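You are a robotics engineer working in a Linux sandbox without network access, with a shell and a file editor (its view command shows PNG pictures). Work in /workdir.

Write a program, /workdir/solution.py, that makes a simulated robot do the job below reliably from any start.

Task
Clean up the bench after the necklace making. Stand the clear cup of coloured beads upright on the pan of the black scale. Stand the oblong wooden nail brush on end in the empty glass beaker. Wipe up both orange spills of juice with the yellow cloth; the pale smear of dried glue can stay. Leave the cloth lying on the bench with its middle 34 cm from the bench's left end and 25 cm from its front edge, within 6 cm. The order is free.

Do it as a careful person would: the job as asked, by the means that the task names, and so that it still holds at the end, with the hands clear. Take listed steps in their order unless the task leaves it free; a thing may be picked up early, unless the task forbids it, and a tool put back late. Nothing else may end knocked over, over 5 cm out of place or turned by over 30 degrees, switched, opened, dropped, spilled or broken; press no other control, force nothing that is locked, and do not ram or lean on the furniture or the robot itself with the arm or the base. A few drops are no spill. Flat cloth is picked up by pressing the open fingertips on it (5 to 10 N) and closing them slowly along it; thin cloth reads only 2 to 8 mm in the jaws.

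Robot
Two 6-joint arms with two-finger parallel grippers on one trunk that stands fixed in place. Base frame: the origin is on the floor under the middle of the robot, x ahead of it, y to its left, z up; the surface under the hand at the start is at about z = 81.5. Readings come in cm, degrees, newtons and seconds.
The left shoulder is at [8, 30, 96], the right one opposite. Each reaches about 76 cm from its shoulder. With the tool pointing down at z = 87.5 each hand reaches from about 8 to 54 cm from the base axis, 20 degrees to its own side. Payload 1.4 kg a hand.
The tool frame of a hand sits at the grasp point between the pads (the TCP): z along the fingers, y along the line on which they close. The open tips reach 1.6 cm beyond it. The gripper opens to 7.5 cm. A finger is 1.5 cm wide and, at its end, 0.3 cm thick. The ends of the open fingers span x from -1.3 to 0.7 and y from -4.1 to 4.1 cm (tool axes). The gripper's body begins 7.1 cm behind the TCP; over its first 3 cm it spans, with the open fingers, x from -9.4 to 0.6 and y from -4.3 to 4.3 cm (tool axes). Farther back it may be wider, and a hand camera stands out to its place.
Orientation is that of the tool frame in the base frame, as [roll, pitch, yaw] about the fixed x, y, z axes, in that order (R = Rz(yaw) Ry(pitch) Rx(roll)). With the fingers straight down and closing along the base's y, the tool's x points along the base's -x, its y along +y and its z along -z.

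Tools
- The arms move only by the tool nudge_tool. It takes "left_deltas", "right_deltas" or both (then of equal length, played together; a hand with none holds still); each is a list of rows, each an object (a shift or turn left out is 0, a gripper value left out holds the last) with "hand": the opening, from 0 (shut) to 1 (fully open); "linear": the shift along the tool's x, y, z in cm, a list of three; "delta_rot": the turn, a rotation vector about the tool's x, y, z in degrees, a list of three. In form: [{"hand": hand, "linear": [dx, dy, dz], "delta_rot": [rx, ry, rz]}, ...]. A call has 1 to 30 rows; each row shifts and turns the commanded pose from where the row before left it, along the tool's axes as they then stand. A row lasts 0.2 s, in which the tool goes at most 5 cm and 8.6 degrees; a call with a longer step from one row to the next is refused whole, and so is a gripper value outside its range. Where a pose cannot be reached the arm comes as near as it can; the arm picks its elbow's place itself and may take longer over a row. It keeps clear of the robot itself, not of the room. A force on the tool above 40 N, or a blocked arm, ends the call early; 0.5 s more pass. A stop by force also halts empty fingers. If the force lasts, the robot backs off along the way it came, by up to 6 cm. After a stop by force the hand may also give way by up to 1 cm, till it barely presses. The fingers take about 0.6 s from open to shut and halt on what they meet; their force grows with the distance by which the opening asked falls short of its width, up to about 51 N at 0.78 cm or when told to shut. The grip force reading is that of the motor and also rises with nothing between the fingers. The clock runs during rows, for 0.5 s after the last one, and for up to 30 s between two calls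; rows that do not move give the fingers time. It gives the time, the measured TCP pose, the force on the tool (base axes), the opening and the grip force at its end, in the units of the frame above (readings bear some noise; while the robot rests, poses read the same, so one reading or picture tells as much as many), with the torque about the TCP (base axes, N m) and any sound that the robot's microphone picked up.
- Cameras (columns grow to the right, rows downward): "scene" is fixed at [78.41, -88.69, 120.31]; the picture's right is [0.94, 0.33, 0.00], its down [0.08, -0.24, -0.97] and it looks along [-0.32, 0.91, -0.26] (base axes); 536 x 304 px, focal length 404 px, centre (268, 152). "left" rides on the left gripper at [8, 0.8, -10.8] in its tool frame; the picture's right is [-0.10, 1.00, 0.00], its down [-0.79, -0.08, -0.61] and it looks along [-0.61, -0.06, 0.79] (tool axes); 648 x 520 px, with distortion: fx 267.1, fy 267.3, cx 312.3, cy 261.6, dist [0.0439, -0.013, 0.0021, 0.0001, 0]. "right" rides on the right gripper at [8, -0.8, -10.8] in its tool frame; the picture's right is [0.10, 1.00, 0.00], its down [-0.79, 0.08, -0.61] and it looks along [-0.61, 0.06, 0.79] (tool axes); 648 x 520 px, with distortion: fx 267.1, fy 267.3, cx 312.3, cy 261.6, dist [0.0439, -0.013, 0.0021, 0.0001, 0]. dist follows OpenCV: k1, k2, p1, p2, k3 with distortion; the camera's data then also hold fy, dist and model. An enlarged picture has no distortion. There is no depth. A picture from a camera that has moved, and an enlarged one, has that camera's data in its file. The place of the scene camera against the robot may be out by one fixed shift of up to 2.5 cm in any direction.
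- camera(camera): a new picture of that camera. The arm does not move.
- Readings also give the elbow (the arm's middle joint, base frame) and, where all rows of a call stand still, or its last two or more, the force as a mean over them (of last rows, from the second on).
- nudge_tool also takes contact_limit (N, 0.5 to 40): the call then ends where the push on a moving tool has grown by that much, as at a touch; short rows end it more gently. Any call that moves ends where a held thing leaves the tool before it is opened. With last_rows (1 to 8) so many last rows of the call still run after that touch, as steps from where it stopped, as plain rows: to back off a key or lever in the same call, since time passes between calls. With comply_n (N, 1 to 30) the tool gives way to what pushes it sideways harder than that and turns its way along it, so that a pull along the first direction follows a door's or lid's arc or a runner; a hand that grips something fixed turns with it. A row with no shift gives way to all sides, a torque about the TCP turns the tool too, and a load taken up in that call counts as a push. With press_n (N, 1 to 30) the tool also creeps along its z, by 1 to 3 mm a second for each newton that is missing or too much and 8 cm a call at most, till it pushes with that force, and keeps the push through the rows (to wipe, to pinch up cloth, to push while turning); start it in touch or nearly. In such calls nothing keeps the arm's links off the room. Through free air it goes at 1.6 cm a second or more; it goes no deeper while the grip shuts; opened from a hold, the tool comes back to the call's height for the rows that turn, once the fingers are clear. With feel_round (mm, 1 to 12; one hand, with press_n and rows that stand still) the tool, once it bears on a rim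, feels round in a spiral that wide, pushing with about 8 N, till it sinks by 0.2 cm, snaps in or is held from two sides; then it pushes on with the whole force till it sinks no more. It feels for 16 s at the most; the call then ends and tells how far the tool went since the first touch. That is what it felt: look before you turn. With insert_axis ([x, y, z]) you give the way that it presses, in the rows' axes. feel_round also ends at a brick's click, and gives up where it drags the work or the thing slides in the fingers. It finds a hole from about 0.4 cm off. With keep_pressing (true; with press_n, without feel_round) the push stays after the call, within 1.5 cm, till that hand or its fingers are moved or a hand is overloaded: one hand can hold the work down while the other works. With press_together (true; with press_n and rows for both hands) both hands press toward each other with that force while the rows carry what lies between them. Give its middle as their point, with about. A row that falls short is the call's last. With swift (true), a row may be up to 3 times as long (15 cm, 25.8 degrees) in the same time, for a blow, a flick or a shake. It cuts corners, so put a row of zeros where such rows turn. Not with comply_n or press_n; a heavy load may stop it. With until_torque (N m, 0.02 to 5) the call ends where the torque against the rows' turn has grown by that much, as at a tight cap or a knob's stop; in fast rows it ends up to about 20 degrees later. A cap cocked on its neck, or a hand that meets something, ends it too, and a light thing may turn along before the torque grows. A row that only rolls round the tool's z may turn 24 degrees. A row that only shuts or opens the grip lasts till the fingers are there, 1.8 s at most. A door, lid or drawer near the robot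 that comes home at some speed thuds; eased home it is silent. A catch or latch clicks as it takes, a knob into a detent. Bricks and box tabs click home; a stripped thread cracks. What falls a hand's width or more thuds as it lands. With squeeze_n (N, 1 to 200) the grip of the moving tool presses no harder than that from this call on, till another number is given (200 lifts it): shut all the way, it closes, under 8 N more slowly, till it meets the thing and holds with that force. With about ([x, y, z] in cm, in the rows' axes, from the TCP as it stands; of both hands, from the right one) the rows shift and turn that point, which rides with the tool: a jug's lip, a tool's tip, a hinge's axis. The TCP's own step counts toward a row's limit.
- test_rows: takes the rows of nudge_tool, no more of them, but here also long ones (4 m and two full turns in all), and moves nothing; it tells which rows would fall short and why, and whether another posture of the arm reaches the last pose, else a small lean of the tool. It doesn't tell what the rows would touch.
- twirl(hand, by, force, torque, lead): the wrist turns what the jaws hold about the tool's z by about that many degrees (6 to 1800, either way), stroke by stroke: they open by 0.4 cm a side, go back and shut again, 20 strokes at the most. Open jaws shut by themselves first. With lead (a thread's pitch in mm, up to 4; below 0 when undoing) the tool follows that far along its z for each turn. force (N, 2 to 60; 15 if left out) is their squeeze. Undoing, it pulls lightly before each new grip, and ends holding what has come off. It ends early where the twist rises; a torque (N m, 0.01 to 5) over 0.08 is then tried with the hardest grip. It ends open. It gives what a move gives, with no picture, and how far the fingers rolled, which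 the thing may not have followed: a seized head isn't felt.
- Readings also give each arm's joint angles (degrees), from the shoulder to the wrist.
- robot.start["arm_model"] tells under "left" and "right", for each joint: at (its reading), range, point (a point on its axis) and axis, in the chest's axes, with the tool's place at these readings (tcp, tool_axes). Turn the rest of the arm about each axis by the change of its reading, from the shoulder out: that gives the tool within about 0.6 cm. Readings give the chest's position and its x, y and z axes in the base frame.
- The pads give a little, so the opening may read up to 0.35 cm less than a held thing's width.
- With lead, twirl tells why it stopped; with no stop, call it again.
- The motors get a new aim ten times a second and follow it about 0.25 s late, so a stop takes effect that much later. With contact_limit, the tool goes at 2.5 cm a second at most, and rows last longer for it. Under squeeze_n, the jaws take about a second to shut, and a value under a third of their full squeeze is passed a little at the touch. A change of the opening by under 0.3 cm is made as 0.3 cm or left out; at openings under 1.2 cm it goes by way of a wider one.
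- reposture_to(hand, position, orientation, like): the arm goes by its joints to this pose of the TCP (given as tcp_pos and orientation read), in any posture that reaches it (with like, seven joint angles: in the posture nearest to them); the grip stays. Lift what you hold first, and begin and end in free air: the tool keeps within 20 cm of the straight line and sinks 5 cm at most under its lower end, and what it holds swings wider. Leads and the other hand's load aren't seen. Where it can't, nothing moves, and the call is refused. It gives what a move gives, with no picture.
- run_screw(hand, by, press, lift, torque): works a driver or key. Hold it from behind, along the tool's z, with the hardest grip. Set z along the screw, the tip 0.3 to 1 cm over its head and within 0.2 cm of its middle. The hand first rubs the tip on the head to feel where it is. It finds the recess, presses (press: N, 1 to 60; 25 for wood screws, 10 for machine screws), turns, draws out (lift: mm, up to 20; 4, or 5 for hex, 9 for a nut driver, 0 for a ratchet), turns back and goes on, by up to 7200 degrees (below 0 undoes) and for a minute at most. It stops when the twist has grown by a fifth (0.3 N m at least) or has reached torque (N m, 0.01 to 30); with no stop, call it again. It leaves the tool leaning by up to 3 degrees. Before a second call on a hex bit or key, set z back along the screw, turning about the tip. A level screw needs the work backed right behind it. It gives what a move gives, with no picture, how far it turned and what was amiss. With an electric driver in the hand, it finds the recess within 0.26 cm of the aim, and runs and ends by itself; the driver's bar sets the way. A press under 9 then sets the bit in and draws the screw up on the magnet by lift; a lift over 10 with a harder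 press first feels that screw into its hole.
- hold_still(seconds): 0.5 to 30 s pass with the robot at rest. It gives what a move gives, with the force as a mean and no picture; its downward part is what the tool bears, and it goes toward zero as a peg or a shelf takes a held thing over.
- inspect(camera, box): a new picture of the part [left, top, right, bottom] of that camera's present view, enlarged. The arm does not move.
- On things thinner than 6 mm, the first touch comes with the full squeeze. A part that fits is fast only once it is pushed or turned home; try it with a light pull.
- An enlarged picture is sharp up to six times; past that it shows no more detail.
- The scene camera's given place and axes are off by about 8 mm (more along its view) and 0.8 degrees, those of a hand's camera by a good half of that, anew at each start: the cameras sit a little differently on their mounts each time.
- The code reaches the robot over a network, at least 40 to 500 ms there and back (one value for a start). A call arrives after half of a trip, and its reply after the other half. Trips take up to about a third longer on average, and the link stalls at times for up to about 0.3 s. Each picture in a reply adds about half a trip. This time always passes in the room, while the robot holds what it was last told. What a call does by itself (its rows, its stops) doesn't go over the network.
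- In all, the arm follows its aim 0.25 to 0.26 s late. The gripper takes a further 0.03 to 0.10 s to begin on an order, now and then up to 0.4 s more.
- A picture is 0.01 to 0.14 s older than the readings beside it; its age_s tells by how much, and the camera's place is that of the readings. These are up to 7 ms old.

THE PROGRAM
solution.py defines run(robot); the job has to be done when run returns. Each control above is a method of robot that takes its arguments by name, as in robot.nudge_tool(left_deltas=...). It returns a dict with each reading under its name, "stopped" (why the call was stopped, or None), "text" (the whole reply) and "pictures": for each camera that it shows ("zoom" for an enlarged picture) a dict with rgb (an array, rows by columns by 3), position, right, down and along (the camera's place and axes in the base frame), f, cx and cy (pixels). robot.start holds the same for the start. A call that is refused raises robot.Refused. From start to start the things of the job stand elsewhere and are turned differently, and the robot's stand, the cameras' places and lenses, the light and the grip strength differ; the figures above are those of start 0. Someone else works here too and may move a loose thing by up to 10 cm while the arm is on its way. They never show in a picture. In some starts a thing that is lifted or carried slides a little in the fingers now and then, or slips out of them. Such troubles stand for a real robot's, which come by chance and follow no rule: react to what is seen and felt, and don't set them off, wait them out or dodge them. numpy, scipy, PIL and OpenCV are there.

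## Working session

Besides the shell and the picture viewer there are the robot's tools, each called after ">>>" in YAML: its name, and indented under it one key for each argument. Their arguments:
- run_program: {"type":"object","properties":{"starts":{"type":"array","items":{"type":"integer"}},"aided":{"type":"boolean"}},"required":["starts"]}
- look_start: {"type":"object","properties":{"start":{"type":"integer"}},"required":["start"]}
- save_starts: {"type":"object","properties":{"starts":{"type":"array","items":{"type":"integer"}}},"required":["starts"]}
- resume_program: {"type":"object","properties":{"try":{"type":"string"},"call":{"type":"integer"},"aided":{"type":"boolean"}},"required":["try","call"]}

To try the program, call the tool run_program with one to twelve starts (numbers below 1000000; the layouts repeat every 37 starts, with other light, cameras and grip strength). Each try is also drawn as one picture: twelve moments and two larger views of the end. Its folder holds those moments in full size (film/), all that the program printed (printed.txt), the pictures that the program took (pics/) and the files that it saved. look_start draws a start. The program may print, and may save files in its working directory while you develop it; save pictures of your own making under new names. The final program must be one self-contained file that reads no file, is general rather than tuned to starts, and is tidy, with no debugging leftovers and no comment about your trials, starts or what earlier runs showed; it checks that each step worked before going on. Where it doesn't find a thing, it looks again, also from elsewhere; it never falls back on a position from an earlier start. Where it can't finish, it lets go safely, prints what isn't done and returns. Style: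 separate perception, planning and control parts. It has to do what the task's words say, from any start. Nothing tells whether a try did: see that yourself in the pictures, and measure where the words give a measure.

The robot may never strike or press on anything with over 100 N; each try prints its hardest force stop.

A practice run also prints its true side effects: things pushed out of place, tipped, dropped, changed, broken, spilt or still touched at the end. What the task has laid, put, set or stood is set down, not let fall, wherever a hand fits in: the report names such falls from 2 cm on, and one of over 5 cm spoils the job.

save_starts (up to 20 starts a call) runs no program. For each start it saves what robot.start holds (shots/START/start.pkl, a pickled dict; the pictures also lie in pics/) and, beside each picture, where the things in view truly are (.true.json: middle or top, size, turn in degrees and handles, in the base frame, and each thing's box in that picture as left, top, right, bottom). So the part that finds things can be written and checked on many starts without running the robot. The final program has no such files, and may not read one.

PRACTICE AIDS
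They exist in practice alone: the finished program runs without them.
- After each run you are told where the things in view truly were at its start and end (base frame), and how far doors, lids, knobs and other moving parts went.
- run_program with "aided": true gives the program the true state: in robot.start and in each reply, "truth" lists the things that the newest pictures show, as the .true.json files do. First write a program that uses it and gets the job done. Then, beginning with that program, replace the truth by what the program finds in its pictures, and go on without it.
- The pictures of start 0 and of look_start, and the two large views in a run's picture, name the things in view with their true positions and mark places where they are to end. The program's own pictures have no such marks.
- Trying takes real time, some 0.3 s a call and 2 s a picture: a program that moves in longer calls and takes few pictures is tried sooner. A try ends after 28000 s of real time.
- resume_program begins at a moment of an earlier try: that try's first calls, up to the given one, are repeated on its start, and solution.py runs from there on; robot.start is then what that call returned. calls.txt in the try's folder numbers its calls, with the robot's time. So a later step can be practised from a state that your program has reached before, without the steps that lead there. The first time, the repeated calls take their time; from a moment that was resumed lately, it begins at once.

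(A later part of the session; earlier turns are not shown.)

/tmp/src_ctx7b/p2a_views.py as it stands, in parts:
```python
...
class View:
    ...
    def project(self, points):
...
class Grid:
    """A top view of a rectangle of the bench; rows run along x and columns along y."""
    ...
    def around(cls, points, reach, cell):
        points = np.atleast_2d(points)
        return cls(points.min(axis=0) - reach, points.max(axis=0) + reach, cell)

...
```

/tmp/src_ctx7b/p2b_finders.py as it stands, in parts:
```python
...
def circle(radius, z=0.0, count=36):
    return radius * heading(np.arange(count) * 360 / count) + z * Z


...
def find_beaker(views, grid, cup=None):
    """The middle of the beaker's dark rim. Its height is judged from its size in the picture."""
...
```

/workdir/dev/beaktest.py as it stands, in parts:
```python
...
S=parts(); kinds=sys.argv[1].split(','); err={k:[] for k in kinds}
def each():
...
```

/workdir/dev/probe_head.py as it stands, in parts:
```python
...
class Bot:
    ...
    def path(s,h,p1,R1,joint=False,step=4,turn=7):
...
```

```bash
cd /workdir && sed -n 420,480p src/p2b_finders.py && cat src/p5_job.py
```

```text
    """The connected patches of a mask in a top view, as arrays of points, largest first."""
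    count, labels = cv2.connectedComponents(mask.astype(np.uint8))
    return sorted((grid.place(np.argwhere(labels == k), BENCH_Z) for k in range(1, count)),
                  key=len, reverse=True)


def find_spills(views, grid):
    """The points of the two orange puddles. Unlike wood, they blur in a top view above the bench."""
    low, high = (top_view(views, is_juice, grid, BENCH_Z + z)[0] for z in (0, 2.5))
    flat = local_mean(low ** 3 - high ** 3, np.linalg.norm(grid.offsets(5), axis=-1) < 5)
    wide = cv2.morphologyEx((low > 0.55).astype(np.uint8), cv2.MORPH_OPEN, disc(1.3 / grid.cell))
    spills = sorted((patch for patch in patches(wide, grid) if 7 < len(patch) * grid.cell ** 2 < 45),
                    key=lambda patch: -grid.read(flat, patch).mean())
    return np.concatenate(spills[:2]) if len(spills) >= 2 else None


def find_sheet(views, grid, feature, z):
    """The points of the bench that a large flat thing of one colour covers."""
    mask = (top_view(views, feature, grid, z)[0] > 0.5).astype(np.uint8)
    found = patches(cv2.morphologyEx(mask, cv2.MORPH_CLOSE, disc(0.7 / grid.cell)), grid)
    return found[0] if found and len(found[0]) * grid.cell ** 2 > 50 else None


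def find_cloth(views, grid):
    return find_sheet(views, grid, is_cloth, BENCH_Z + 0.4)


def find_card(views, grid):
    return find_sheet(views, grid, is_card, BENCH_Z)


def warmth(view):
    """How far the colour leans from grey towards orange; pink does not count."""
    red, green, blue = cv2.split(cv2.GaussianBlur(view.balanced, (0, 0), 0.7))
    return np.minimum(red - blue, 3 * (green - blue) + 0.05) / (red + blue + 0.1)


def find_juice(view, grid, cloth, spills, earlier):
    """The points that show juice, and those of `earlier` that the cloth or anything else hides.

    Specks that the cloth has smeared about are as pale as the glue, but much smaller.
    """
    points = grid.points(BENCH_Z)
    plain, weight = top_view([view], is_juice, grid, BENCH_Z)
    tint, _ = top_view([view], warmth, grid, BENCH_Z)
    bare = (weight > 0.05) & (cKDTree(cloth).query(points, distance_upper_bound=1.2)[0] > 1.2)
    tint -= np.median(tint[bare])
    _, labels, stats, _ = cv2.connectedComponentsWithStats((tint > 0.045).astype(np.uint8))
    specks = (tint > 0.08) & (stats[labels, cv2.CC_STAT_AREA] * grid.cell ** 2 < 6)
    near = cKDTree(spills).query(points)[0] < 4
    hidden = grid.read(bare.astype(np.float32), earlier) < 0.5
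    return np.concatenate([points[bare & near & (specks | (plain > 0.4))], earlier[hidden]])


# ======================================================================================
# The job
# ======================================================================================

PARKED = np.array([-50, 5, 89, 84, 90, -30.0])
SURVEY = np.array([PARKED, [-15, 0, 94, 84, 90, 0], [20, 0, 94, 84, 90, 0], [50, 5, 89, 84, 90, 20],
                   [45, 22, 66, 76, 90, 0], [10, 20, 70, 80, 90, 0], [-12, 25, 65, 80, 90, 0],
                   [-28, 20, 70, 80, 90, 30]])
SURVEY_SWINGS = (0, 12, -12)   # each new survey looks from other places than the last
ATTEMPTS = 8
SEARCH_REACH = 16.0
HOVER = 1.5                    # a thing is held this high before it is set down


class Moved(Trouble):
    """A thing was found in a new place, so the step needs a new plan."""


class Job:
    def __init__(self, robot):
        link = Link(robot)
        self.arms = {side: Arm(link, side) for side in SIDES}
        self.models = [arm.model for arm in self.arms.values()]
        self.eyes = {}
        self.tries = Counter()
        self.scene = Scene()

    def unfinished(self):
        """What is still to do, in order, each with the step that does it."""
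        scene = self.scene
        steps = [("the cup is not on the scale", scene.cup_is_on_pan(), self.cup_to_scale),
                 ("the brush is not in the beaker", scene.brush_in_beaker, self.brush_to_beaker),
                 ("the juice is not wiped up", scene.juice_is_gone(), self.wipe),
                 ("the cloth is not in its place", scene.cloth_is_in_place(), self.lay_cloth)]
        return {name: step for name, done, step in steps if not done}

    def next_step(self):
        return next((step for step in self.unfinished().values() if self.tries[step] < ATTEMPTS), None)

    def attempt(self, step):
        """Runs a step. Returns whether the scene is still known well enough to go on."""
        self.tries[step] += 1
        try:
            step()
        except Moved as news:
            print(f"Planning anew: {news}.")
        except (Trouble, ValueError) as trouble:
            print(f"Looking again: {trouble}.")
            return False
        return True

    def work(self):
        """Does what is unfinished, with a new survey after each failure and one at the end."""
        while any(self.attempt(self.survey) for _ in SURVEY_SWINGS) and self.next_step():
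            while self.next_step() and self.attempt(self.next_step()):
                pass

    # ---- moving about

    def use(self, side):
        """The arm of this side, with the other one out of its way."""
        self.arms[SIDES[side == SIDES[0]]].travel(PARKED, self.scene.obstacles())
        return self.arms[side]

    def withdraw(self):
        """Puts back what a hand still holds, lifts both hands clear and swings them aside."""
        for arm in self.arms.values():
            if arm.has_load():
                self.put_back(arm)
            elif arm.opening < 3:
                arm.open(3)
            if clearance(arm.model, arm.joints[None], arm.opening, [ANYTHING_ON_BENCH]).min() < 2:
                arm.rise(9)
            arm.travel(PARKED, [ANYTHING_ON_BENCH, *self.scene.obstacles()])
            arm.open(FULL_OPENING)

    # ---- looking

    def tour(self, arm):
        """Pictures of the bench from high above. The first ones also calibrate the arm."""
        views, swing = [], SURVEY_SWINGS[(self.tries[self.survey] - 1) % len(SURVEY_SWINGS)]
        for posture in SURVEY + swing * np.eye(6)[0]:
            arm.travel(posture, [ANYTHING_ON_BENCH])
            views.append(arm.look())
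        arm.travel(PARKED, [ANYTHING_ON_BENCH])
        if arm.side not in self.eyes:
            for calibrate in (calibrate_joints, calibrate_mount, calibrate_colour):
                calibrate(arm.model, views)
            self.eyes[arm.side] = views[0]
        return views

    def survey(self):
        self.withdraw()
        self.perceive([view for arm in self.arms.values() for view in self.tour(arm)])

    def perceive(self, views):
        """Finds everything on the bench. What is not seen keeps its last known place."""
        scene = self.scene
        if scene.corner is None:
            scene.corner = find_bench(views, Grid((8, -70), (85, 85), 0.4))
        if scene.corner is None:
            raise Trouble("the bench's edges were not seen")
        front, left, _ = scene.corner
        grid = Grid((front - 1, -62), (82, left + 1), CLOTH_CELL)
        scene.bare = cKDTree(grid.points(0)[top_view(views, is_bench, grid, BENCH_Z)[0] > 0.6][:, :2])
        for name in ("scale", "cup", "cloth"):
            self.seek(name, views, grid)
        nearby = [] if scene.beaker is None else [Grid.around(scene.beaker, SEARCH_REACH, 0.3)]
        for area in [*nearby, grid]:
            if self.seek("beaker", views, area):
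                break
        self.perceive_wood(views, grid)
        if scene.spills is None:
            scene.spills = find_spills(views, Grid((front, -62), (58, left), CLOTH_CELL))
        if scene.card is None:
            scene.card = find_card(views, grid)

    def perceive_wood(self, views, grid):
        """Finds the brush and the stamp. Both are wooden, so each is hidden once it is known."""
        scene = self.scene
        if scene.brush is not None and scene.beaker is not None:
            grid = Grid.around(np.array([scene.brush.p, scene.beaker]), SEARCH_REACH + 4, 0.3)
        scene.brush_in_beaker = scene.beaker is not None and shows_wood_in(views, scene.beaker)
        scene.stamp = scene.stamp and find_stamp(views, Grid.around(scene.stamp.p, 4, 0.3))
        hide(views, scene.stamp_parts())
        finder = find_lying_brush if scene.stamp is None else find_brush
        scene.brush = None if scene.brush_in_beaker else finder(views, grid)
        hide(views, scene.brush_parts())
        front, left, _ = scene.corner
        scene.stamp = scene.stamp or find_stamp(views, Grid((front, -32), (70, left), 0.3))
        hide(views, scene.stamp_parts())

    def find_brush_again(self, views, grid):
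        hide(views, self.scene.stamp_parts())
        return (find_standing_brush if stands(self.scene.brush) else find_lying_brush)(views, grid)

    def find_standing_cup(self, views, grid):
        """The cup's foot, on the scale or on the bench."""
        scale = self.scene.scale
        if scale is not None:
            cup = find_cup(views, grid, BENCH_Z + SCALE_HEIGHT)
            if cup is not None and (2 * np.abs(scale.local(cup)[:2]) < [SCALE_LENGTH, SCALE_WIDTH]).all():
                return cup
        return find_cup(views, grid)

    def seek(self, name, views, grid):
        """Whether the pictures show a thing; if so, the scene takes its new place."""
        finders = {"scale": find_scale, "cup": self.find_standing_cup, "brush": self.find_brush_again,
                   "cloth": find_cloth, "beaker": partial(find_beaker, cup=self.scene.cup)}
        found = finders[name](views, grid)
        if found is not None:
            setattr(self.scene, name, found)
        return found is not None

    def require(self, *names):
        for name in names:
            if getattr(self.scene, name) is None:
                raise Trouble(f"no {name} found")

    def place_of(self, name):
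        self.require(name)
        thing = getattr(self.scene, name)
        return thing.p if isinstance(thing, Pose) else np.reshape(thing, (-1, 3)).mean(axis=0)

    def spot(self, name, view):
        """Finds a thing round its last known place in one picture. Returns how far it has moved."""
        before = self.place_of(name)
        if not self.seek(name, [view], Grid.around(before, SEARCH_REACH, 0.2)):
            raise Trouble(f"the {name} is out of sight")
        return level_distance(self.place_of(name), before)

    def look_down_on(self, points):
        side, pose = plan_look(self.eyes.values(), points, self.scene.obstacles())
        arm = self.use(side)
        arm.open(FULL_OPENING)
        arm.travel(pose, self.scene.obstacles())
        return arm.look()

    # ---- taking and setting down

    def close_in(self, arm, name, plan):
        """Brings the open hand to a grasp, looking at the thing on the way and following it."""
        grasp = plan.pick
        arm.open(plan.opening)
        arm.travel(standoff(grasp, plan.approach), self.scene.obstacles())
        for back in (plan.approach, APPROACH / 2):
            arm.settle(standoff(grasp, back), within=0.4)
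            moved = self.spot(name, arm.look())
            axes = grasp.times(plan.held).R
            if name == "brush":
                ends = grasp_frame(self.scene.brush, [0, 1]).R
                axes = ends[np.argmax(ends[:, :, 1] @ axes[:, 1])]
            seen = Pose(self.place_of(name), axes).times(plan.held.inverse())
            if moved > 2.0 or np.linalg.norm(grasp.turn_to(seen)) > 12:
                arm.glide(standoff(grasp, plan.approach))
                raise Moved(f"the {name} has moved")
            grasp = seen
        arm.settle(grasp)
        return grasp

    def take(self, name, plan, points, force, widths):
        """Grips a thing and checks by the opening that it is between the fingers."""
        arm = self.use(plan.side)
        home = self.close_in(arm, name, plan).times(plan.held)
        arm.grip(force)
        if not widths[0] < arm.opening < widths[1]:
            arm.open(plan.opening)
            raise Trouble(f"the fingers did not shut on the {name}")
        arm.load = Load(name, points, plan.held, home, arm.opening, min(plan.opening, arm.opening + 2))
        return arm

    def hover(self, arm, place):
        """Carries the load to just above a pose."""
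        goal = place.times(arm.load.held.inverse()).shifted(HOVER * Z)
        arm.carry(goal, self.scene.obstacles(arm.load.name))
        arm.settle(goal, within=0.3)

    def set_down(self, arm):
        """Lowers the hovering load till it bears on what is under it, lets go and draws back."""
        arm.glide(arm.tool.shifted(-(HOVER + 0.5) * Z), speed=CREEP)
        arm.open(arm.load.release, steps=4)
        arm.glide(standoff(arm.tool, APPROACH))

    def put_back(self, arm):
        """Sets the load down where it was taken or, if no way leads there, right under the hand."""
        try:
            self.hover(arm, arm.load.home)
        except Trouble:
            if not arm.has_load():
                raise
            lowest = arm.tool.apply(arm.carried)[:, 2].min()
            arm.glide(arm.tool.shifted((BENCH_Z + HOVER - lowest) * Z))
        self.set_down(arm)

    # ---- the cup

    def cup_to_scale(self):
        scene = self.scene
        self.require("cup", "scale")
        plan = plan_cup(self.models, scene)
        arm = self.take("cup", plan, CUP_POINTS, 15, (0.15, 1.2))
        place = plan.place.times(plan.held)
        self.hover(arm, place)
        view = arm.look()
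        foot = view.tool.times(plan.held).p
        seen = find_cup([view], Grid.around(foot, 8, 0.2), foot[2])
        if seen is None or level_distance(seen, foot) > 2.5:
            raise Trouble("the cup does not hang in the hand as it should")
        if not scale_is_at(view, scene.scale):
            raise Trouble("the scale is not under the cup")
        self.set_down(arm)
        scene.cup = place.p
        self.spot("cup", arm.look())
        if not scene.cup_is_on_pan():
            raise Trouble("the cup is not on the pan")

    # ---- the brush

    def take_brush(self, plan):
        return self.take("brush", plan, BRUSH_POINTS, 50, (BRUSH_WIDTH - 1.2, BRUSH_WIDTH + 0.6))

    def turn_brush(self):
        """Lays the brush down anew, so that it can be taken by one end."""
        plan = plan_brush_turn(self.models, self.scene)
        arm = self.take_brush(plan)
        place = plan.place.times(plan.held)
        self.hover(arm, place)
        self.set_down(arm)
        self.scene.brush = place
        self.spot("brush", arm.look())

    def brush_to_beaker(self):
        scene = self.scene
        self.require("brush", "beaker")
        plan = plan_brush(self.models, scene)
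        if plan is None:
            self.turn_brush()
            plan = plan_brush(self.models, scene)
        if plan is None:
            raise Moved("the brush still lies awkwardly")
        arm = self.take_brush(plan)
        wood = arm.load.home.local(scene.brush.apply(BRUSH_WOOD))
        arm.glide(arm.tool.shifted(4 * Z))
        self.check_brush(arm, wood)
        self.lower_into_beaker(arm, self.bring_over_beaker(arm, wood))
        scene.brush = None
        scene.brush_in_beaker = shows_wood_in([arm.look()], scene.beaker)
        if not scene.brush_in_beaker:
            raise Trouble("the brush does not show in the beaker")

    def check_brush(self, arm, wood):
        """Measures how the brush sits in the hand now. Returns the picture, with the brush blanked."""
        view = arm.look()
        seen = find_held_brush(view, arm.load.held, wood)
        if seen is None:
            raise Trouble("the brush does not sit in the hand as it should")
        arm.load.held = seen
        hide([view], [view.tool.times(seen).apply(BRUSH_BODY)])
        return view

    def bring_over_beaker(self, arm, wood):
        """Carries the brush till it hangs over the beaker's middle. Returns the pose to lower it to."""
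        scene, load = self.scene, arm.load
        for _ in range(ATTEMPTS):
            yaw, lean, score = plan_insertion(arm.model, scene, load.held)
            if score < -0.4:
                raise Trouble("the beaker is out of this hand's reach")
            surroundings = Prism(upright(scene.beaker), scene.beaker[2], BEAKER_RADIUS + 10)
            arm.travel(peek_at_beaker(arm.model, scene.beaker, yaw, lean, load.held),
                       scene.obstacles("brush") + [surroundings], CARRY)
            held = load.held
            moved = self.spot("beaker", self.check_brush(arm, wood))
            if moved > 1.5 or np.linalg.norm(held.turn_to(load.held)) > 8:
                continue
            held = load.held
            place = hanging_in_beaker(scene.beaker, yaw, lean, held)
            arm.glide(hover_over_beaker(place, held, BRUSH_LENGTH + 1.5), speed=CARRY)
            arm.settle(hover_over_beaker(place, held))
            view = self.check_brush(arm, wood)
            lower_ends = [pose.apply(-BRUSH_LENGTH / 2 * X) for pose in (held, load.held)]
            if beaker_is_at(view, scene.beaker) and np.linalg.norm(np.subtract(*lower_ends)) < 0.7:
                load.held = held
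                return place
        raise Trouble("the brush does not come to rest over the beaker")

    def lower_into_beaker(self, arm, place):
        held = arm.load.held
        try:
            for height in (BRUSH_LENGTH - 3.5, 1.5):
                arm.settle(hover_over_beaker(place, held, height), within=0.3)
            arm.glide(place, speed=CREEP)
        except Trouble:
            if arm.has_load():
                arm.glide(hover_over_beaker(place, held, BRUSH_LENGTH + 2))
            raise
        arm.open(BRUSH_RELEASE)
        arm.draw_back(8, 5)

    # ---- the cloth

    def inspect_cloth(self):
        """Finds where the cloth lies and what is left of the juice."""
        scene = self.scene
        middle = self.place_of("cloth")
        views = [self.look_down_on(np.concatenate([scene.cloth[::40], middle + circle(15, count=24)]))]
        if scene.spills is not None:
            margin = np.concatenate([scene.spills[::20] + step for step in circle(4, count=4)])
            if views[0].sees(margin).min() < 0.5:
                views.append(self.look_down_on(margin))
        if not self.seek("cloth", views, Grid.around(middle, SEARCH_REACH + 14, CLOTH_CELL)):
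            raise Trouble("the cloth is out of sight")
        if scene.spills is not None:
            view = views[-1]
            grid = Grid(scene.spills.min(axis=0) - 4, scene.spills.max(axis=0) + 4, JUICE_CELL)
            cloth = find_cloth([view], Grid.around(middle, SEARCH_REACH + 14, CLOTH_CELL))
            hide([view], scene.brush_parts() + scene.stamp_parts() + scene.cup_parts())
            scene.juice = find_juice(view, grid, scene.cloth if cloth is None else cloth, scene.spills,
                                     scene.spills if scene.juice is None else scene.juice)

    def drag_cloth(self, way):
        """Pinches the cloth at the first point of a way, takes it along the rest and lets go."""
        scene = self.scene
        side, (pinch, *poses) = plan_drag(self.models, scene, way)
        arm = self.use(side)
        arm.open(PINCH_OPENING)
        arm.travel(standoff(pinch, APPROACH), scene.obstacles())
        arm.settle(standoff(pinch, APPROACH / 2), within=0.6)
        view = arm.look()
        around = way[0] + circle(2.0, count=12)
        if sample(is_cloth(view), view.project(around))[view.sees(around) > 0.5].mean() < 0.7:
            arm.glide(standoff(pinch, APPROACH))
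            self.inspect_cloth()
            raise Moved("the cloth is not under the fingers")
        arm.settle(pinch.shifted(0.8 * Z), within=0.4)
        arm.pinch()
        if arm.opening < 0.12:
            raise Trouble("the fingers did not catch the cloth")
        arm.load = Load("cloth", np.array([1.6 * Z]), upright([0, 0, 0]), pinch.shifted(Z),
                        arm.opening, PINCH_OPENING)
        arm.settle(pinch.shifted(1.2 * Z), within=0.5)
        arm.glide(*poses, speed=WIPE)
        arm.open(PINCH_OPENING)
        arm.glide(standoff(poses[-1], APPROACH))
        scene.cloth = scene.cloth + (scene.cloth_goal() - self.place_of("cloth"))
        self.inspect_cloth()

    def look_at_beaker(self):
        self.spot("beaker", self.look_down_on(self.scene.beaker + circle(6, count=12)))

    def slide_beaker_aside(self):
        """Cradles the beaker's foot between the open fingers' edges and slides it off the juice."""
        self.look_at_beaker()
        side, start, end = plan_push(self.models, self.scene)
        arm = self.use(side)
        arm.open(PUSH_OPENING)
        arm.travel(standoff(start, APPROACH), self.scene.obstacles())
        arm.settle(standoff(start, APPROACH), within=0.4)
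        arm.settle(start, within=0.4)
        arm.glide(end, speed=CREEP)
        clear = end.shifted(2 * unit(start.p - end.p))
        arm.glide(clear, standoff(clear, APPROACH))
        self.scene.beaker = self.scene.beaker + end.p - start.p - 1.5 * unit(end.p - start.p)
        self.look_at_beaker()
        if self.scene.beaker_is_on_juice():
            raise Moved("the beaker is still on the juice")

    def wipe(self):
        self.require("spills")
        if self.scene.juice is None:
            self.inspect_cloth()
        if not self.scene.juice_is_gone():
            if self.scene.beaker_is_on_juice():
                self.slide_beaker_aside()
            self.drag_cloth(wiping_way(self.scene))

    def lay_cloth(self):
        self.require("cloth")
        self.drag_cloth(laying_way(self.scene))


def run(robot):
    job = Job(robot)
    job.work()
    for name in job.unfinished():
        print(f"Not done: {name}.")
```

```bash
cd /workdir && sed -n 1,400p src/p3_planning.py
```

```text
# ======================================================================================
# Planning: obstacles, routes and grasps
# ======================================================================================

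@dataclass
class Prism:
    """An upright obstacle: a rectangle widened by `radius`."""

    pose: Pose
    top: float
    radius: float = 0.0
    half: tuple = (0.0, 0.0)

    def distance(self, points):
        """Negative for points within it."""
        def from_corner(a, b):
            return np.hypot(np.maximum(a, 0), np.maximum(b, 0)) + np.minimum(np.maximum(a, b), 0)

        local = np.abs(self.pose.local(points)[..., :2]) - self.half
        beside = from_corner(local[..., 0], local[..., 1]) - self.radius
        return from_corner(beside, points[..., 2] - self.top)


def upright(point):
    return Pose(np.asarray(point, float), np.eye(3))


CUP_TAPER = (CUP_RIM_RADIUS - CUP_FOOT_RADIUS) / CUP_HEIGHT
ROBOT_PLATE = Prism(upright([0, 0, 0]), 88.7, half=(15.6, 45))
BENCH_TOP = Prism(upright([0, 0, 0]), BENCH_Z - 0.3, half=(100, 150))   # a touch does no harm
ANYTHING_ON_BENCH = Prism(upright([0, 0, 0]), BENCH_Z + BEAKER_HEIGHT + 1, half=(100, 150))
CLOTH_CELL, JUICE_CELL = 0.3, 0.15   # the spacing of the points that stand for them
LAST_DROPS = 0.3                     # square cm of juice that count as wiped
CLOTH_TOLERANCE = 3.5


@dataclass
class Scene:
    """What is known of the bench. A thing is None while its place is unknown."""

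    corner: np.ndarray = None   # front left corner of the bench top
    scale: Pose = None
    cup: np.ndarray = None      # middle of its foot
    beaker: np.ndarray = None   # middle of its rim
    brush: Pose = None          # while it lies on the bench
    brush_in_beaker: bool = False
    stamp: Pose = None
    card: np.ndarray = None     # points that it covered at first
    cloth: np.ndarray = None    # points that it covers
    spills: np.ndarray = None   # points that the puddles covered at first
    juice: np.ndarray = None    # points that have not been seen clean since
    bare: cKDTree = None        # points of the bench with nothing on them

    def obstacles(self, *ignore):
        found = {"plate": ROBOT_PLATE, "bench": BENCH_TOP}
        if self.scale is not None:
            found["scale"] = Prism(self.scale, BENCH_Z + SCALE_HEIGHT + 0.2,
                                   half=(SCALE_LENGTH / 2, SCALE_WIDTH / 2))
        if self.cup is not None:
            found["cup"] = Prism(upright(self.cup), self.cup[2] + CUP_HEIGHT, CUP_RIM_RADIUS)
        if self.beaker is not None:
            found["beaker"] = Prism(upright(self.beaker), self.beaker[2] + 0.6, BEAKER_RADIUS)
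        if self.brush is not None:
            across = on_bench([*self.brush.p[:2], bearing(grasp_frame(self.brush, 0).R[:, 1])])
            *half, height = np.abs(across.local(self.brush.apply(BRUSH_BODY))).max(axis=0)
            found["brush"] = Prism(across, BENCH_Z + height + 0.2, half=half)
        if self.stamp is not None:
            found["stamp foot"] = Prism(self.stamp, BENCH_Z + STAMP_FOOT[2],
                                        half=np.array(STAMP_FOOT[:2]) / 2)
            found["stamp knob"] = Prism(self.stamp, BENCH_Z + STAMP_HEIGHT, STAMP_KNOB_RADIUS)
        return [prism for name, prism in found.items() if name not in ignore]

    def brush_parts(self):
        if self.brush_in_beaker:
            rings = [circle(BEAKER_RADIUS, z) for z in (0.6, -BEAKER_HEIGHT)]
            return [self.beaker + np.concatenate(rings)]
        return [] if self.brush is None else [self.brush.apply(BRUSH_BODY)]

    def cup_parts(self):
        return [] if self.cup is None else [self.cup + CUP_POINTS]

    def stamp_parts(self):
        if self.stamp is None:
            return []
        half = np.array(STAMP_FOOT) * [0.5, 0.5, 0] + 0.4
        return [self.stamp.apply(box_corners(-half, half + STAMP_FOOT[2] * Z)),
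                self.stamp.apply(box_corners((-2, -2, 0), (2, 2, STAMP_HEIGHT + 0.4)))]

    def beside_spills(self):
        """The things that the cloth could push along: their points, and the fingers' gap to them."""
        things = [(self.beaker, BEAKER_RADIUS + 3.5), (self.card, 5.0)]
        return [(np.atleast_2d(points), gap) for points, gap in things if points is not None]

    def cloth_goal(self):
        return self.corner + [CLOTH_FROM_FRONT, -CLOTH_FROM_LEFT, 0]

    def cup_is_on_pan(self):
        if self.scale is None or self.cup is None:
            return False
        offset = self.scale.local(self.cup)[:2] - [PAN_OFFSET, 0]
        return np.abs(offset).max() < PAN_WIDTH / 2 - CUP_FOOT_RADIUS

    def juice_is_gone(self):
        return self.juice is not None and len(self.juice) * JUICE_CELL ** 2 < LAST_DROPS

    def beaker_is_on_juice(self):
        return (self.beaker is not None
                and level_distance(self.juice, self.beaker).min() < BEAKER_RADIUS + 1.8)

    def cloth_is_in_place(self):
        return (self.cloth is not None
                and level_distance(self.cloth.mean(axis=0), self.cloth_goal()) < CLOTH_TOLERANCE)


def hand_spheres(opening):
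    """Spheres (x, y, z, radius) in the tool frame that stand for the fingers, body and camera."""
    spheres = [(8.7, 0, -11.8, 2.7), (4.5, 0, -12, 1.6), (1, 0, -12, 1.6), (-4.4, 0, -12.5, 3.2)]
    spheres += [(x, y, z, 0.3) for x in np.linspace(-9.2, 0.5, 5) for y in (-4.1, -2, 0, 2, 4.1)
                for z in (-6.5, -9.8)]
    for z in (1.6, 1.0, 0.4, -0.2, -0.8, -1.4, -2.0, -2.8, -3.7, -4.8, -6.5):
        back = np.interp(-z, (-1.6, 2, 3.7, 4.8), (-0.7, -3.9, -6.5, -9.6))
        thick = np.interp(-z, (-1.6, 1, 4.8), (0.3, 0.8, 2.3))
        spheres += [(x, side * (opening / 2 + out), z, 0) for x in np.linspace(0.55, back, 5)
                    for side in (-1, 1) for out in (0, thick)]
    return np.array(spheres, float)


def clearance(model, q, opening, obstacles, load=None):
    """For each posture, the gap from the arm, with the points `load` in its hand, to each obstacle."""
    elbow, joint, wrist, tcp, axes = model.chain(q + model.offset)
    local = hand_spheres(opening)
    if load is not None:
        local = np.concatenate([local, np.insert(load, 3, 0, axis=1)])
    points = model.drift + np.concatenate(
        [tcp[:, None] + local[:, :3] @ axes.transpose(0, 2, 1),
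         np.stack([wrist, joint, (2 * joint + elbow) / 3], axis=1)], axis=1)
    columns = [Prism(upright(model.base), 102, 6.0), Prism(upright(model.base * [1, -1, 1]), 126, 8.0)]
    gaps = np.stack([obstacle.distance(points) for obstacle in obstacles + columns], axis=1)
    return (gaps - np.append(local[:, 3], [4.0, 4.0, 3.5])).min(axis=2)


def comfort(model, poses, opening, obstacles, load=None, gap=1.0):
    """How well the arm takes each pose of a stack: below 0 not at all, 1 well, 1.5 at the most."""
    q = model.joints_for(poses)
    score = np.minimum((model.slack(q) - 2) / 8, 1.5)
    for part in np.array_split(np.flatnonzero(score > 0), 1 + len(q) // 400):
        room = clearance(model, q[part], opening, obstacles, load).min(axis=1)
        score[part] = np.minimum(score[part], room / gap - 0.1)
    return score


def choices(*options):
    """Every combination of the options, as one flat array for each."""
    return [column.ravel() for column in np.meshgrid(*options, indexing="ij")]


def joint_line(a, b, step=3.0):
    return np.linspace(a, b, int(np.abs(b - a).max() / step) + 2)


def straight_line(model, a, b):
    """The joints along a straight move of the tool."""
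    return np.array([model.joints_for(pose) for pose in [a] + a.line_to(b, 1.0, 3.0)])


def is_clear(model, path, ends, opening, obstacles, load):
    """Whether a path keeps its distance. Near its given ends it may be as close as they are."""
    if model.slack(path).min() < min(0.5, model.slack(ends).min() - 0.1):
        return False
    at_ends = clearance(model, ends, opening, obstacles, load)
    away = np.linalg.norm(model.true_pose(path).p[:, None] - model.true_pose(ends).p, axis=-1)
    needed = np.minimum((at_ends - 0.3 + 0.12 * away[..., None]).min(axis=1), 1.8)
    return bool((clearance(model, path, opening, obstacles, load) >= needed).all())


def plan_route(model, start, goal, opening, obstacles, load=None):
    """Legs of joint postures from start to goal, by way of higher postures where needed."""
    ends = np.array([start, goal])
    nodes = list(ends)
    for q in ends:
        nodes += [model.joints_for(model.true_pose(q).shifted(lift * Z)) for lift in (4, 8, 12)]
        nodes += [np.array([q[0], *high, 90, q[5] / 2]) for high in ((5, 85, 80), (15, 65, 72))]
    nodes = [q for i, q in enumerate(nodes) if i < 2 or model.slack(q) > 2]
    queue, done = [(0.0, [0])], set()
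    while queue:
        cost, trail = heapq.heappop(queue)
        legs = [joint_line(nodes[a], nodes[b]) for a, b in zip(trail, trail[1:])]
        if trail[-1] in done or legs and not is_clear(model, legs[-1], ends, opening, obstacles, load):
            continue
        if trail[-1] == 1:
            return legs
        done.add(trail[-1])
        for i in set(range(len(nodes))) - done:
            effort = np.linalg.norm((nodes[i] - nodes[trail[-1]]) * [1, 1, 1, 0.6, 0.4, 0.2])
            heapq.heappush(queue, (cost + effort + 10, trail + [i]))
    raise Trouble("no free route for the arm")


def plan_level_route(model, start, goal, opening, obstacles, load):
    """Legs between two tool poses that keep the load level: up, across, round obstacles, down."""
    ends = np.array([model.joints_for(start), model.joints_for(goal)])
    aside = unit(np.cross(Z, goal.p - start.p + 1e-3 * X))
    halfway = start.R @ Rotation.from_rotvec(start.turn_to(goal) / 2, degrees=True).as_matrix()
    options = sorted(zip(*choices((1.5, 4, 7, 10), (0, -5, 5, -10, 10, -16, 16), (0.5, 0.2))),
                     key=lambda option: 2 * option[0] + abs(option[1]))
    for lift, detour, share in options:
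        z = max(start.p[2], goal.p[2]) + lift
        middle = Pose(at_height(start.p + share * (goal.p - start.p) + detour * aside, z), halfway)
        stops = [start, Pose(at_height(start.p, z), start.R), *[middle] * bool(detour),
                 Pose(at_height(goal.p, z), goal.R), goal]
        legs = [straight_line(model, a, b) for a, b in zip(stops, stops[1:])]
        if is_clear(model, np.concatenate(legs), ends, opening, obstacles, load):
            return legs
    return None


def plan_look(eyes, points, obstacles):
    """The arm and tool pose whose camera shows most of the points, from near and steeply above.

    `eyes` holds one earlier picture from each open hand, which tells what its camera can see.
    """
    middle, plans = at_height(points.mean(axis=0), BENCH_Z), []
    for eye in eyes:
        turn, tilt, back, height = choices(np.arange(-60, 61, 20), np.arange(-12, 49, 10),
                                           (0, 5, 10, 15, 20), (22, 26, 30, 34))
        yaw = bearing(middle - eye.model.base) + turn
        axes = tool_axes(yaw, tilt)
        cameras = middle - back[:, None] * heading(yaw) + np.outer(height, Z)
        poses = Pose(cameras - axes @ eye.mount.p, axes)
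        shown = eye.sees(eye.tool.apply((points - poses.p[:, None]) @ axes)).mean(axis=1)
        score = 6 * shown + 20 * height / (height ** 2 + back ** 2) - np.abs(turn) / 600
        score[comfort(eye.model, poses, FULL_OPENING, obstacles, gap=3) < 0.3] = 0
        plans.append((score.max(), eye.model.side, poses[score.argmax()]))
    score, side, pose = max(plans, key=lambda plan: plan[0])
    if score < 3:
        raise Trouble("no arm can look at that place")
    return side, pose


APPROACH = 9.0   # a grasp is neared from this far


@dataclass
class Transfer:
    """How one arm takes a thing and where it puts it. `held` is the thing's pose in the tool frame."""

    side: str
    opening: float
    pick: Pose
    place: Pose
    held: Pose
    score: float
    approach: float = APPROACH


def standoff(poses, distance):
    """Away from a grasp: back along fingers that slant from the camera, else straight up."""
    away = np.where(poses.R[..., 2:, 0] < 0, -poses.R[..., 2], Z)
    return poses.shifted(distance * away)


def approach_comfort(model, poses, opening, obstacles, gap, approach=APPROACH):
    return np.min([comfort(model, standoff(poses, back), opening, obstacles, gap=gap)
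                   for back in (0, 3, approach)], axis=0)


CUP_POINTS = np.concatenate([circle(CUP_FOOT_RADIUS + CUP_TAPER * z, z, 14)
                             for z in np.linspace(0, CUP_HEIGHT, 4)])


def rim_grasp(wall, tilt):
    """The tool in the cup's frame, pinching its left (+1) or right (-1) wall flat from above."""
    depth, axes = 2.3, tool_axes(0, tilt)
    tips = axes @ np.array([0.5, 0, 1.6]), axes @ np.array([-0.7, 0, 1.6])
    lowest = np.minimum(tips[0][:, 2], tips[1][:, 2])
    back = tips[0][:, 0] - (lowest + depth - tips[0][:, 2]) * np.tan(np.radians(tilt))
    front = tips[1][:, 0] + depth * np.tan(np.radians(np.maximum(42 - tilt, 0)))
    rim = Pose(np.outer(wall * (CUP_RIM_RADIUS - 0.2), Y) + CUP_HEIGHT * Z,
               rot(X, -wall * np.degrees(np.arctan(CUP_TAPER))))
    return rim.times(Pose(np.outer(-(back + front) / 2, X) - np.outer(lowest + depth, Z), axes))


def plan_cup(models, scene):
    """The best way to pinch the cup's rim and stand it on the pan with one tilt of the hand."""
    opening, plans = 3.8, []
    wall, tilt = choices((-1, 1), np.arange(10, 56, 5.0))
    grasps = rim_grasp(wall, tilt)
    for model in models:
        grasp, turn = choices(np.arange(len(wall)), np.arange(-75, 76, 15.0))
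        picks = Pose(scene.cup, rot(Z, bearing(scene.cup - model.base) + turn)).times(grasps[grasp])
        taking = np.minimum(
            approach_comfort(model, picks, opening, scene.obstacles("cup"), 1.5),
            comfort(model, picks.shifted(4 * Z), opening, scene.obstacles("cup"), gap=1.5))
        taking = (taking - np.abs(turn) / 300).reshape(len(wall), -1)
        grasp, turn, short = choices(np.arange(len(wall)), np.arange(-30, 31, 10.0), (0.3, 1.2, 2.0))
        pan = scene.scale.apply([PAN_OFFSET, 0, SCALE_HEIGHT])
        spots = pan - np.outer(short, heading(bearing(pan - model.base)))
        places = Pose(spots, rot(Z, bearing(pan - model.base) + turn)).times(grasps[grasp])
        putting = np.min([comfort(model, places.shifted(lift * Z), opening, scene.obstacles("cup"))
                          for lift in (0, 4)], axis=0)
        putting = (putting - np.abs(turn) / 300 - short / 3).reshape(len(wall), -1)
        for k in range(len(wall)):
            place = places[k * putting.shape[1] + putting[k].argmax()]
            plans += [Transfer(model.side, opening, picks[k * taking.shape[1] + i], place,
                               grasps[k].inverse(),
                               min(taking[k, i], putting[k].max() + 0.5) - tilt[k] / 100)
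                      for i in np.argsort(-taking[k])[:3]
                      if taking[k, i] > 0 and putting[k].max() > -0.5]
    for plan in sorted(plans, key=lambda plan: -plan.score)[:25]:
        model = next(model for model in models if model.side == plan.side)
        if plan_level_route(model, plan.pick.shifted(Z), plan.place.shifted(1.5 * Z), 0.5,
                            scene.obstacles("cup"), plan.held.apply(CUP_POINTS)):
            return plan
    raise Trouble("no way to carry the cup to the scale")


BRUSH_POINTS = np.concatenate([BRUSH_BODY[:16] * [scale, 1, flip]
                               for scale in (1, 0.4) for flip in (1, -1)])
GRIP_FROM_END, GRIP_ABOVE_MIDDLE = 1.5, 0.5
BRUSH_RELEASE = 4.3   # the opening that lets the brush go inside the beaker


def stands(brush):
    return np.all(brush.R[..., 2, 0] > 0.7)


def grasp_frame(brush, flips):
    """The brush's frame, with z up if it lies: as it is (0), or for a grasp from the other side (1)."""
    turns = 180 * np.asarray(flips)
    if stands(brush):
        return Pose(brush.p, brush.R @ rot(X, turns))
    return Pose(brush.p, rot(Z, bearing(brush.R[..., 0]) + turns))


def end_grasp(tilt):
    """The tool in the brush's frame, on its +x end and slanted towards the other end."""
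    return Pose(np.array([BRUSH_LENGTH / 2 - GRIP_FROM_END, 0, GRIP_ABOVE_MIDDLE]), tool_axes(0, -tilt))


def hanging_in_beaker(beaker, yaw, lean, held):
    """The tool's pose when the held brush hangs as deep in the beaker as the fingers allow.

    `lean` is the brush's angle from upright; its middle is in the middle of the beaker.
    """
    down = -held.R[..., 0]
    axes = tool_axes(yaw, np.degrees(np.arctan2(down[..., 0], down[..., 2])) - lean)
    middle = (axes @ held.p[..., None])[..., 0]
    fingers = hand_spheres(BRUSH_RELEASE)[:, :3] @ np.swapaxes(axes, -1, -2)
    over_rim = np.abs(level_distance(fingers, middle[..., None, :]) - BEAKER_RADIUS) < 0.55
    z = np.maximum(beaker[2] - np.where(over_rim, fingers[..., 2], 1.0).min(axis=-1),
                   beaker[2] - BEAKER_HEIGHT + 0.4 + BRUSH_LENGTH / 2 - middle[..., 2])
    return Pose((beaker - middle) * [1, 1, 0] + z[..., None] * Z, axes)


def hover_over_beaker(place, held, height=BRUSH_LENGTH + 0.5):
    return place.shifted(height * (place.R @ held.R)[..., 0])


def peek_at_beaker(model, beaker, yaw, lean, held):
    """The brush high, slanted and beside the beaker, so that the camera has the whole rim in view."""
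    axes = hanging_in_beaker(beaker, yaw, lean + 15, held).R
    beside = beaker + rot(Z, yaw) @ [-3, 7.3 * model.sign, 2.6]
    return Pose(beside - axes @ held.apply(-BRUSH_LENGTH / 2 * X), axes)


def plan_insertion(model, scene, held):
    """The best yaw and lean in which an arm lowers the held brush into the beaker, and its score."""
    turn, lean = choices(np.arange(-90, 91, 7.5), (0.0, 3.0, 6.0, 9.0))
    yaw = bearing(scene.beaker - model.base) + turn
    places = hanging_in_beaker(scene.beaker, yaw, lean, held)
    others = scene.obstacles("brush", "beaker")
    stops = (peek_at_beaker(model, scene.beaker, yaw, lean, held), hover_over_beaker(places, held),
             places, places.backed(6))
    score = np.min([comfort(model, poses, BRUSH_RELEASE, others, gap=1.5) for poses in stops], axis=0)
    best = np.argmax(np.where(score > 0, score - lean / 12 - np.abs(turn) / 200, score - 9))
    return yaw[best], lean[best], score[best] - lean[best] / 20


def end_grasp_options(models, scene, brushes):
    """For each arm, end and slant: the scores of a stack of brush poses, and how it is done."""
    obstacles = scene.obstacles("brush")
    tilts, approach = ((60, 70, 50, 80, 40), 5.0) if stands(brushes) else ((25, 30, 20, 15), APPROACH)
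    for model, tilt in [(model, tilt) for model in models for tilt in tilts]:
        held = end_grasp(tilt).inverse()
        yaw, lean, putting = plan_insertion(model, scene, held)
        if putting < 0.1:
            continue
        place = hanging_in_beaker(scene.beaker, yaw, lean, held)
        for end, opening in [(end, opening) for end in (0, 1) for opening in (6.2, 5.2)]:
            picks = grasp_frame(brushes, end).times(end_grasp(tilt))
            taking = np.minimum(approach_comfort(model, picks, opening, obstacles, 0.5, approach),
                                comfort(model, picks.shifted(4 * Z), opening, obstacles, gap=0.5))
            score = (np.minimum(taking, min(putting, 1.1)) - 0.15 * (opening < 6)
                     - abs(tilt - tilts[0] - 2) / 50)
            yield Transfer(model.side, opening, picks, place, held, score, approach)


def plan_brush(models, scene):
```

```bash
cd /workdir && ls runs 2>/dev/null | tail -15; ls; cat dev/pm.py; cat dev/load.py; cat dev/endv.py; ls /tmp/bk | wc -l
```

```text
028_start3113
028_start3122
028_start3128
028_start3135
029_start4001
029_start4008
029_start4012
029_start4023
029_start4029
029_start5105
029_start5111
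029_start5116
029_start5124
029_start5131
029_start5139
__pycache__
dev
pics
runs
shots
solution.py
src
start0
view
"""pm.py cols scale RUN:call ... -> view/a.png"""
import sys; sys.path.insert(0,'/workdir/dev')
from load import *
cols,sc=int(sys.argv[1]),float(sys.argv[2]); ims=[]; C={}
for a in sys.argv[3:]:
    run,cs=a.split(':')
    if run not in C: C[run]=load(run)
    for c in cs.split(','):
        for p in C[run][int(c)][2]['pictures'].values():
            im=cv2.resize(np.ascontiguousarray(p['rgb'][::-1,::-1,::-1]),None,fx=sc,fy=sc,interpolation=cv2.INTER_AREA)
            cv2.putText(im,f'{run[4:]}:{c}',(4,14),0,.5,(0,0,255),1); ims.append(im)
while len(ims)%cols: ims.append(np.zeros_like(ims[0]))
cv2.imwrite('/workdir/view/a.png',np.vstack([np.hstack(ims[i:i+cols]) for i in range(0,len(ims),cols)]))
import pickle, cv2, numpy as np, sys, os, glob
sys.path.insert(0,'/workdir/dev')
def load(run,limit=10**9,decode=True):
    out=[]
    with open(f'/workdir/runs/{run}/rec.pkl','rb') as f:
        while len(out)<limit:
            try: name,kw,r=pickle.load(f)
            except EOFError: break
            for p in r.get('pictures',{}).values() if decode else (): p['rgb']=cv2.imdecode(p['rgb'],1)
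            out.append((name,kw,r))
    return out
def parts(*names):
    g={'__name__':'sol'}
    import types
    m=types.ModuleType('sol'); sys.modules['sol']=m
    for f in sorted(glob.glob('/workdir/src/p*.py')):
        if not names or any(n in f for n in names): exec(compile(open(f).read(),f,'exec'),m.__dict__)
    return m
import json
np.set_printoptions(suppress=True,precision=2,linewidth=200)
STARTS=[0,1,2,3,5,10,11,12,16,17,23,32]
def truth(n):
    d={}
    for f in glob.glob(f'/workdir/shots/{n%37}/pics/*.true.json'):
        d.update({t['name']:t for t in json.load(open(f))['things']})
    return d
def shift(n):
    c=truth(n)['cleaning cloth']['centre']; return np.array([c[0]-56.2,c[1]-5.8,0])
def views_of(S,run,start_pics=False,limit=10**9,keep=lambda i,n:True):
    L=load(run,limit,False); st=L[0][2]; M={s:S.ArmModel(s,st) for s in S.SIDES}; V={s:[] for s in S.SIDES}; last=st
    for i,(n,k,r) in enumerate(L):
        if 'time' in r: last=r
        for c,p in r.get('pictures',{}).items():
            if c in M and (i or start_pics) and (i<40 or keep(i,len(L))):
                p['rgb']=cv2.imdecode(p['rgb'],1); v=S.View(p,M[c],np.delete(last[c+'_joint angles'],2),last[c+'_gripper_width']); v.call=i; v.side=c; v.state=last; V[c].append(v)
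    return M,V
def calibrated(S,run,**k):
    M,V=views_of(S,run,**k)
    for s in S.SIDES:
        sv=V[s][:nsurvey(run)]
        S.calibrate_joints(M[s],sv); S.calibrate_mount(M[s],sv); S.calibrate_colour(M[s],sv)
        for v in V[s]: v.relocate()
    return M,V
def nsurvey(run): return 5 if run[:3]=='009' else 6 if int(run[:3])<16 else 8
"""endv.py RUN... : top view of the spills' place from the last survey (best views), contrast raised"""
import sys,warnings; sys.path.insert(0,'/workdir/dev'); warnings.simplefilter('ignore')
from load import *
S=parts(); ims=[]
for a in sys.argv[1:]:
    run,*c=a.split(':'); n=int(run.split('start')[1]); M=V=A=vs=v=None; M,V=calibrated(S,run,keep=lambda i,k:i==int(c[0]) if c else i>k-36); sh=shift(n); A=sorted(V['left']+V['right'],key=lambda v:v.call)
    vs=[v for v in A if v.call==int(c[0])] if c else A[-16:]
    g=S.Grid(np.array([20,-12])+sh[:2],np.array([60,26])+sh[:2],.125); P=g.points(81.5)
    v=max(vs,key=lambda v:v.sees(P[::8,::8]).mean()+.3*v.sees(P[80:145,80:240][::4,::4]).mean()-np.linalg.norm(v.camera.p-np.array([36,8,81.5])-sh)/150)
    im=(S.sample(v.balanced,v.project(P))*190).clip(0,255).astype(np.uint8)[::-1,::-1,::-1].copy()
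    for p,r in (((34.1,15),2.8),((34.1,2),2.8),((45,6),6)): cv2.circle(im,(int((26-p[1])*8),int((60-p[0])*8)),int(r*8+8*(r<3)),(255,0,0),1)
    cv2.putText(im,f'{run[4:]}:{v.call}',(4,14),0,.5,(0,0,255),1); ims.append(im)
while len(ims)%4 and len(ims)>4: ims.append(np.zeros_like(ims[0]))
cv2.imwrite('/workdir/view/a.png',np.vstack([np.hstack(ims[i:i+4]) for i in range(0,len(ims),4)]))
61
```

```bash
cd /workdir && grep -n "beaker\|rim" runs/029_start4029/out.txt | head -30; grep -n "beaker\|rim" runs/029_start5116/out.txt | head -30; python3 dev/pm.py 3 0.75 029_start4029:70,133 029_start5116:85,90 
```

```text
6:[36 52s] beaker [ 24.1 -19.6  90.6] 16
7:[36 52s] survey: in beaker False brush (array([46.5, 31. , 83.2]), array([-0.36,  0.93,  0.  ]), array([0., 0., 1.])) stamp [53.2 30.4 81.5] card [32.08 27.35 81.5 ]
18:[70 128s] beaker not seen 1
19:[70 128s] Looking again: the beaker is out of sight.
23:[118 208s] beaker [ 24.1  -19.56  90.57] 16
24:[118 208s] survey: in beaker False brush (array([46.94, 30.81, 83.2 ]), array([-0.39,  0.92,  0.  ]), array([0., 0., 1.])) stamp [53.4 30.6 81.5] card [32.08 27.35 81.5 ]
30:[133 244s] beaker not seen 1
31:[133 244s] Looking again: the beaker is out of sight.
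35:[179 321s] beaker [ 24.08 -19.66  90.57] 16
36:[179 321s] survey: in beaker False brush (array([47.5 , 30.97, 83.2 ]), array([-0.42,  0.91,  0.  ]), array([0., 0., 1.])) stamp [53.3 30.5 81.5] card [32.08 27.35 81.5 ]
42:[193 354s] beaker [ 24.67 -20.47  91.47] 1
44:[199 362s] rim share 0.14694114 False
46:[201 366s] beaker [ 25.52 -19.17  92.43] 1
48:[203 368s] beaker [ 25.06 -21.33  90.82] 1
50:[205 370s] beaker [ 24.94 -21.15  90.86] 1
52:[208 374s] rim share 0.25288302 False
54:[210 377s] beaker [ 25.38 -19.52  92.14] 1
56:[212 380s] beaker [ 25.1  -21.41  90.7 ] 1
58:[214 382s] beaker [ 25.18 -18.93  92.65] 1
60:[216 384s] beaker [ 25.31 -19.79  91.9 ] 1
62:[222 392s] rim share 0.5930161 True
73:[295 540s] beaker [ 24.38 -19.47  90.62] 16
74:[295 540s] survey: in beaker True brush None stamp [53.2 30.4 81.5] card [32.08 27.35 81.5 ]
6:[36 47s] beaker [ 23.94 -21.55  90.66] 16
7:[36 47s] survey: in beaker False brush (array([43.56,  8.2 , 83.2 ]), array([-0.78,  0.63,  0.  ]), array([0., 0., 1.])) stamp [53.4 15.1 81.5] card [31.99 12.16 81.5 ]
23:[80 144s] beaker [ 23.32 -22.59  91.04] 1
25:[83 147s] rim share 0.2842268 False
27:[85 150s] beaker [ 23.66 -22.9   90.96] 1
29:[88 154s] rim share 0.280183 False
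31:[90 156s] beaker not seen 1
32:[90 156s] Looking again: the beaker is out of sight.
36:[138 226s] beaker [ 24.02 -21.44  90.62] 16
37:[138 226s] survey: in beaker False brush (array([42.11, 10.28, 83.2 ]), array([0.43, 0.9 , 0.  ]), array([0., 0., 1.])) stamp [53.3 15.  81.5] card [31.99 12.16 81.5 ]
43:[154 257s] beaker [ 23.29 -22.91  91.01] 1
45:[156 259s] beaker [ 23.59 -21.61  91.91] 1
47:[159 262s] rim share 0.5166756 True
62:[257 456s] beaker [ 23.59 -21.6   90.79] 16
63:[257 456s] survey: in beaker True brush None stamp [53.2 15.2 81.5] card [31.99 12.16 81.5 ]
```

View /workdir/view/a.png

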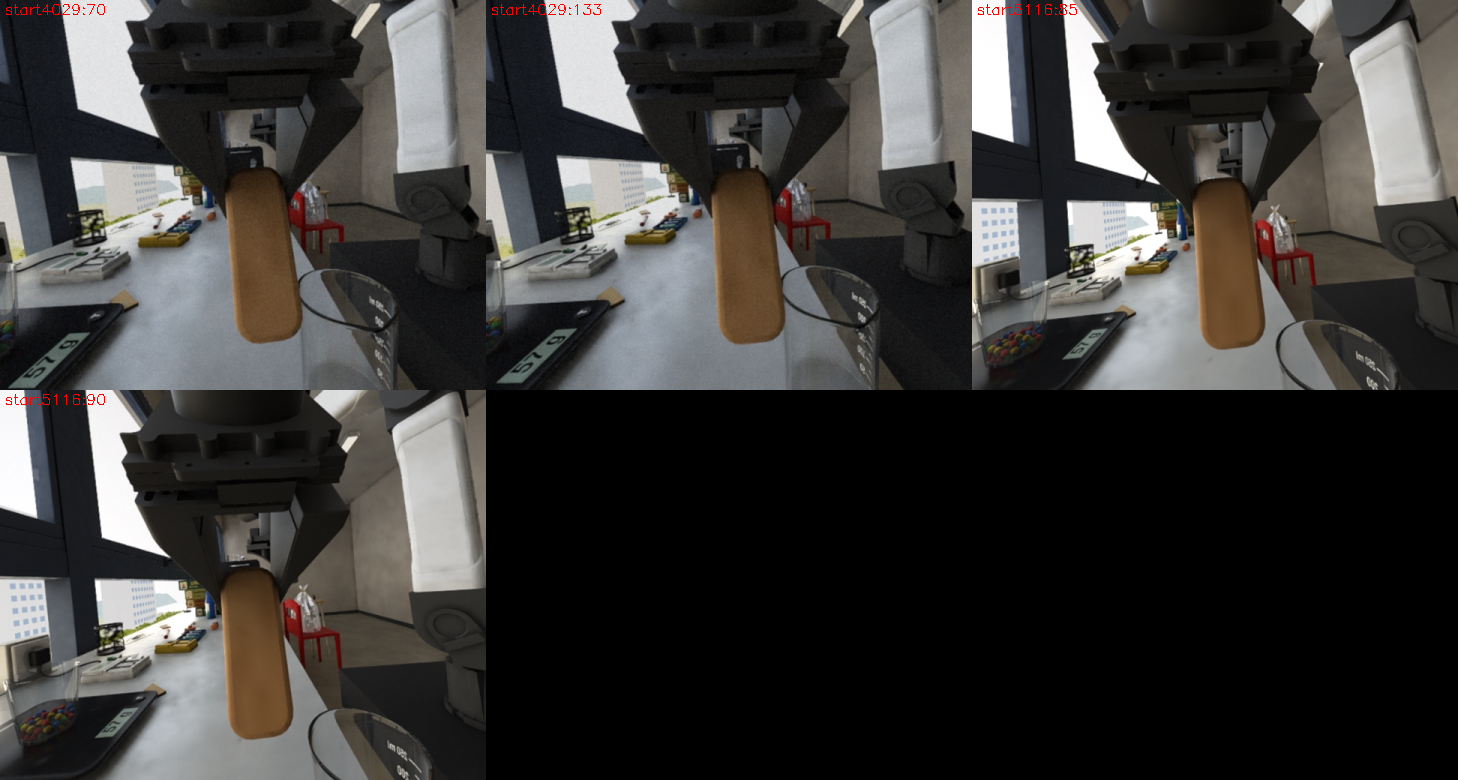

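```bash
cd /workdir && cat > dev/beakz.py <<'E'
"""beakz.py KINDS runs.. : crops round the beaker with the fitted rim"""
import sys; sys.path.insert(0,'/workdir/dev')
from beaktest import *
ims=[]
for run,kind,c,views,true,sh,cup in each():
    v=views[0]; m=S.find_beaker(views,S.Grid.around(true,16,.2),cup)
    mid=v.project(true); im=(np.clip(v.balanced,0,1.2)**.6*215).clip(0,255).astype(np.uint8)[...,::-1].copy()
    im=cv2.resize(im,None,fx=1.25,fy=1.25)
    for b,col in ((true,(0,255,0)),(m,(0,0,255))):
        if b is not None:
            for p in v.project(b+S.BEAKER_RIM)*1.25: cv2.circle(im,tuple(p.astype(int)),1,col,-1)
    im=cv2.getRectSubPix(im,(290,230),tuple((mid*1.25).astype(float)))[::-1,::-1].copy()
    cv2.putText(im,f'{run[9:]}:{c} {kind}',(4,14),0,.5,(0,255,255),1); ims.append(im)
while len(ims)%5: ims.append(np.zeros_like(ims[0]))
cv2.imwrite('/workdir/view/a.png',np.vstack([np.hstack(ims[i:i+5]) for i in range(0,len(ims),5)]))
E
python3 dev/beakz.py peek,hover 4029 5116 t92 t107
```

```text
(no output)
```

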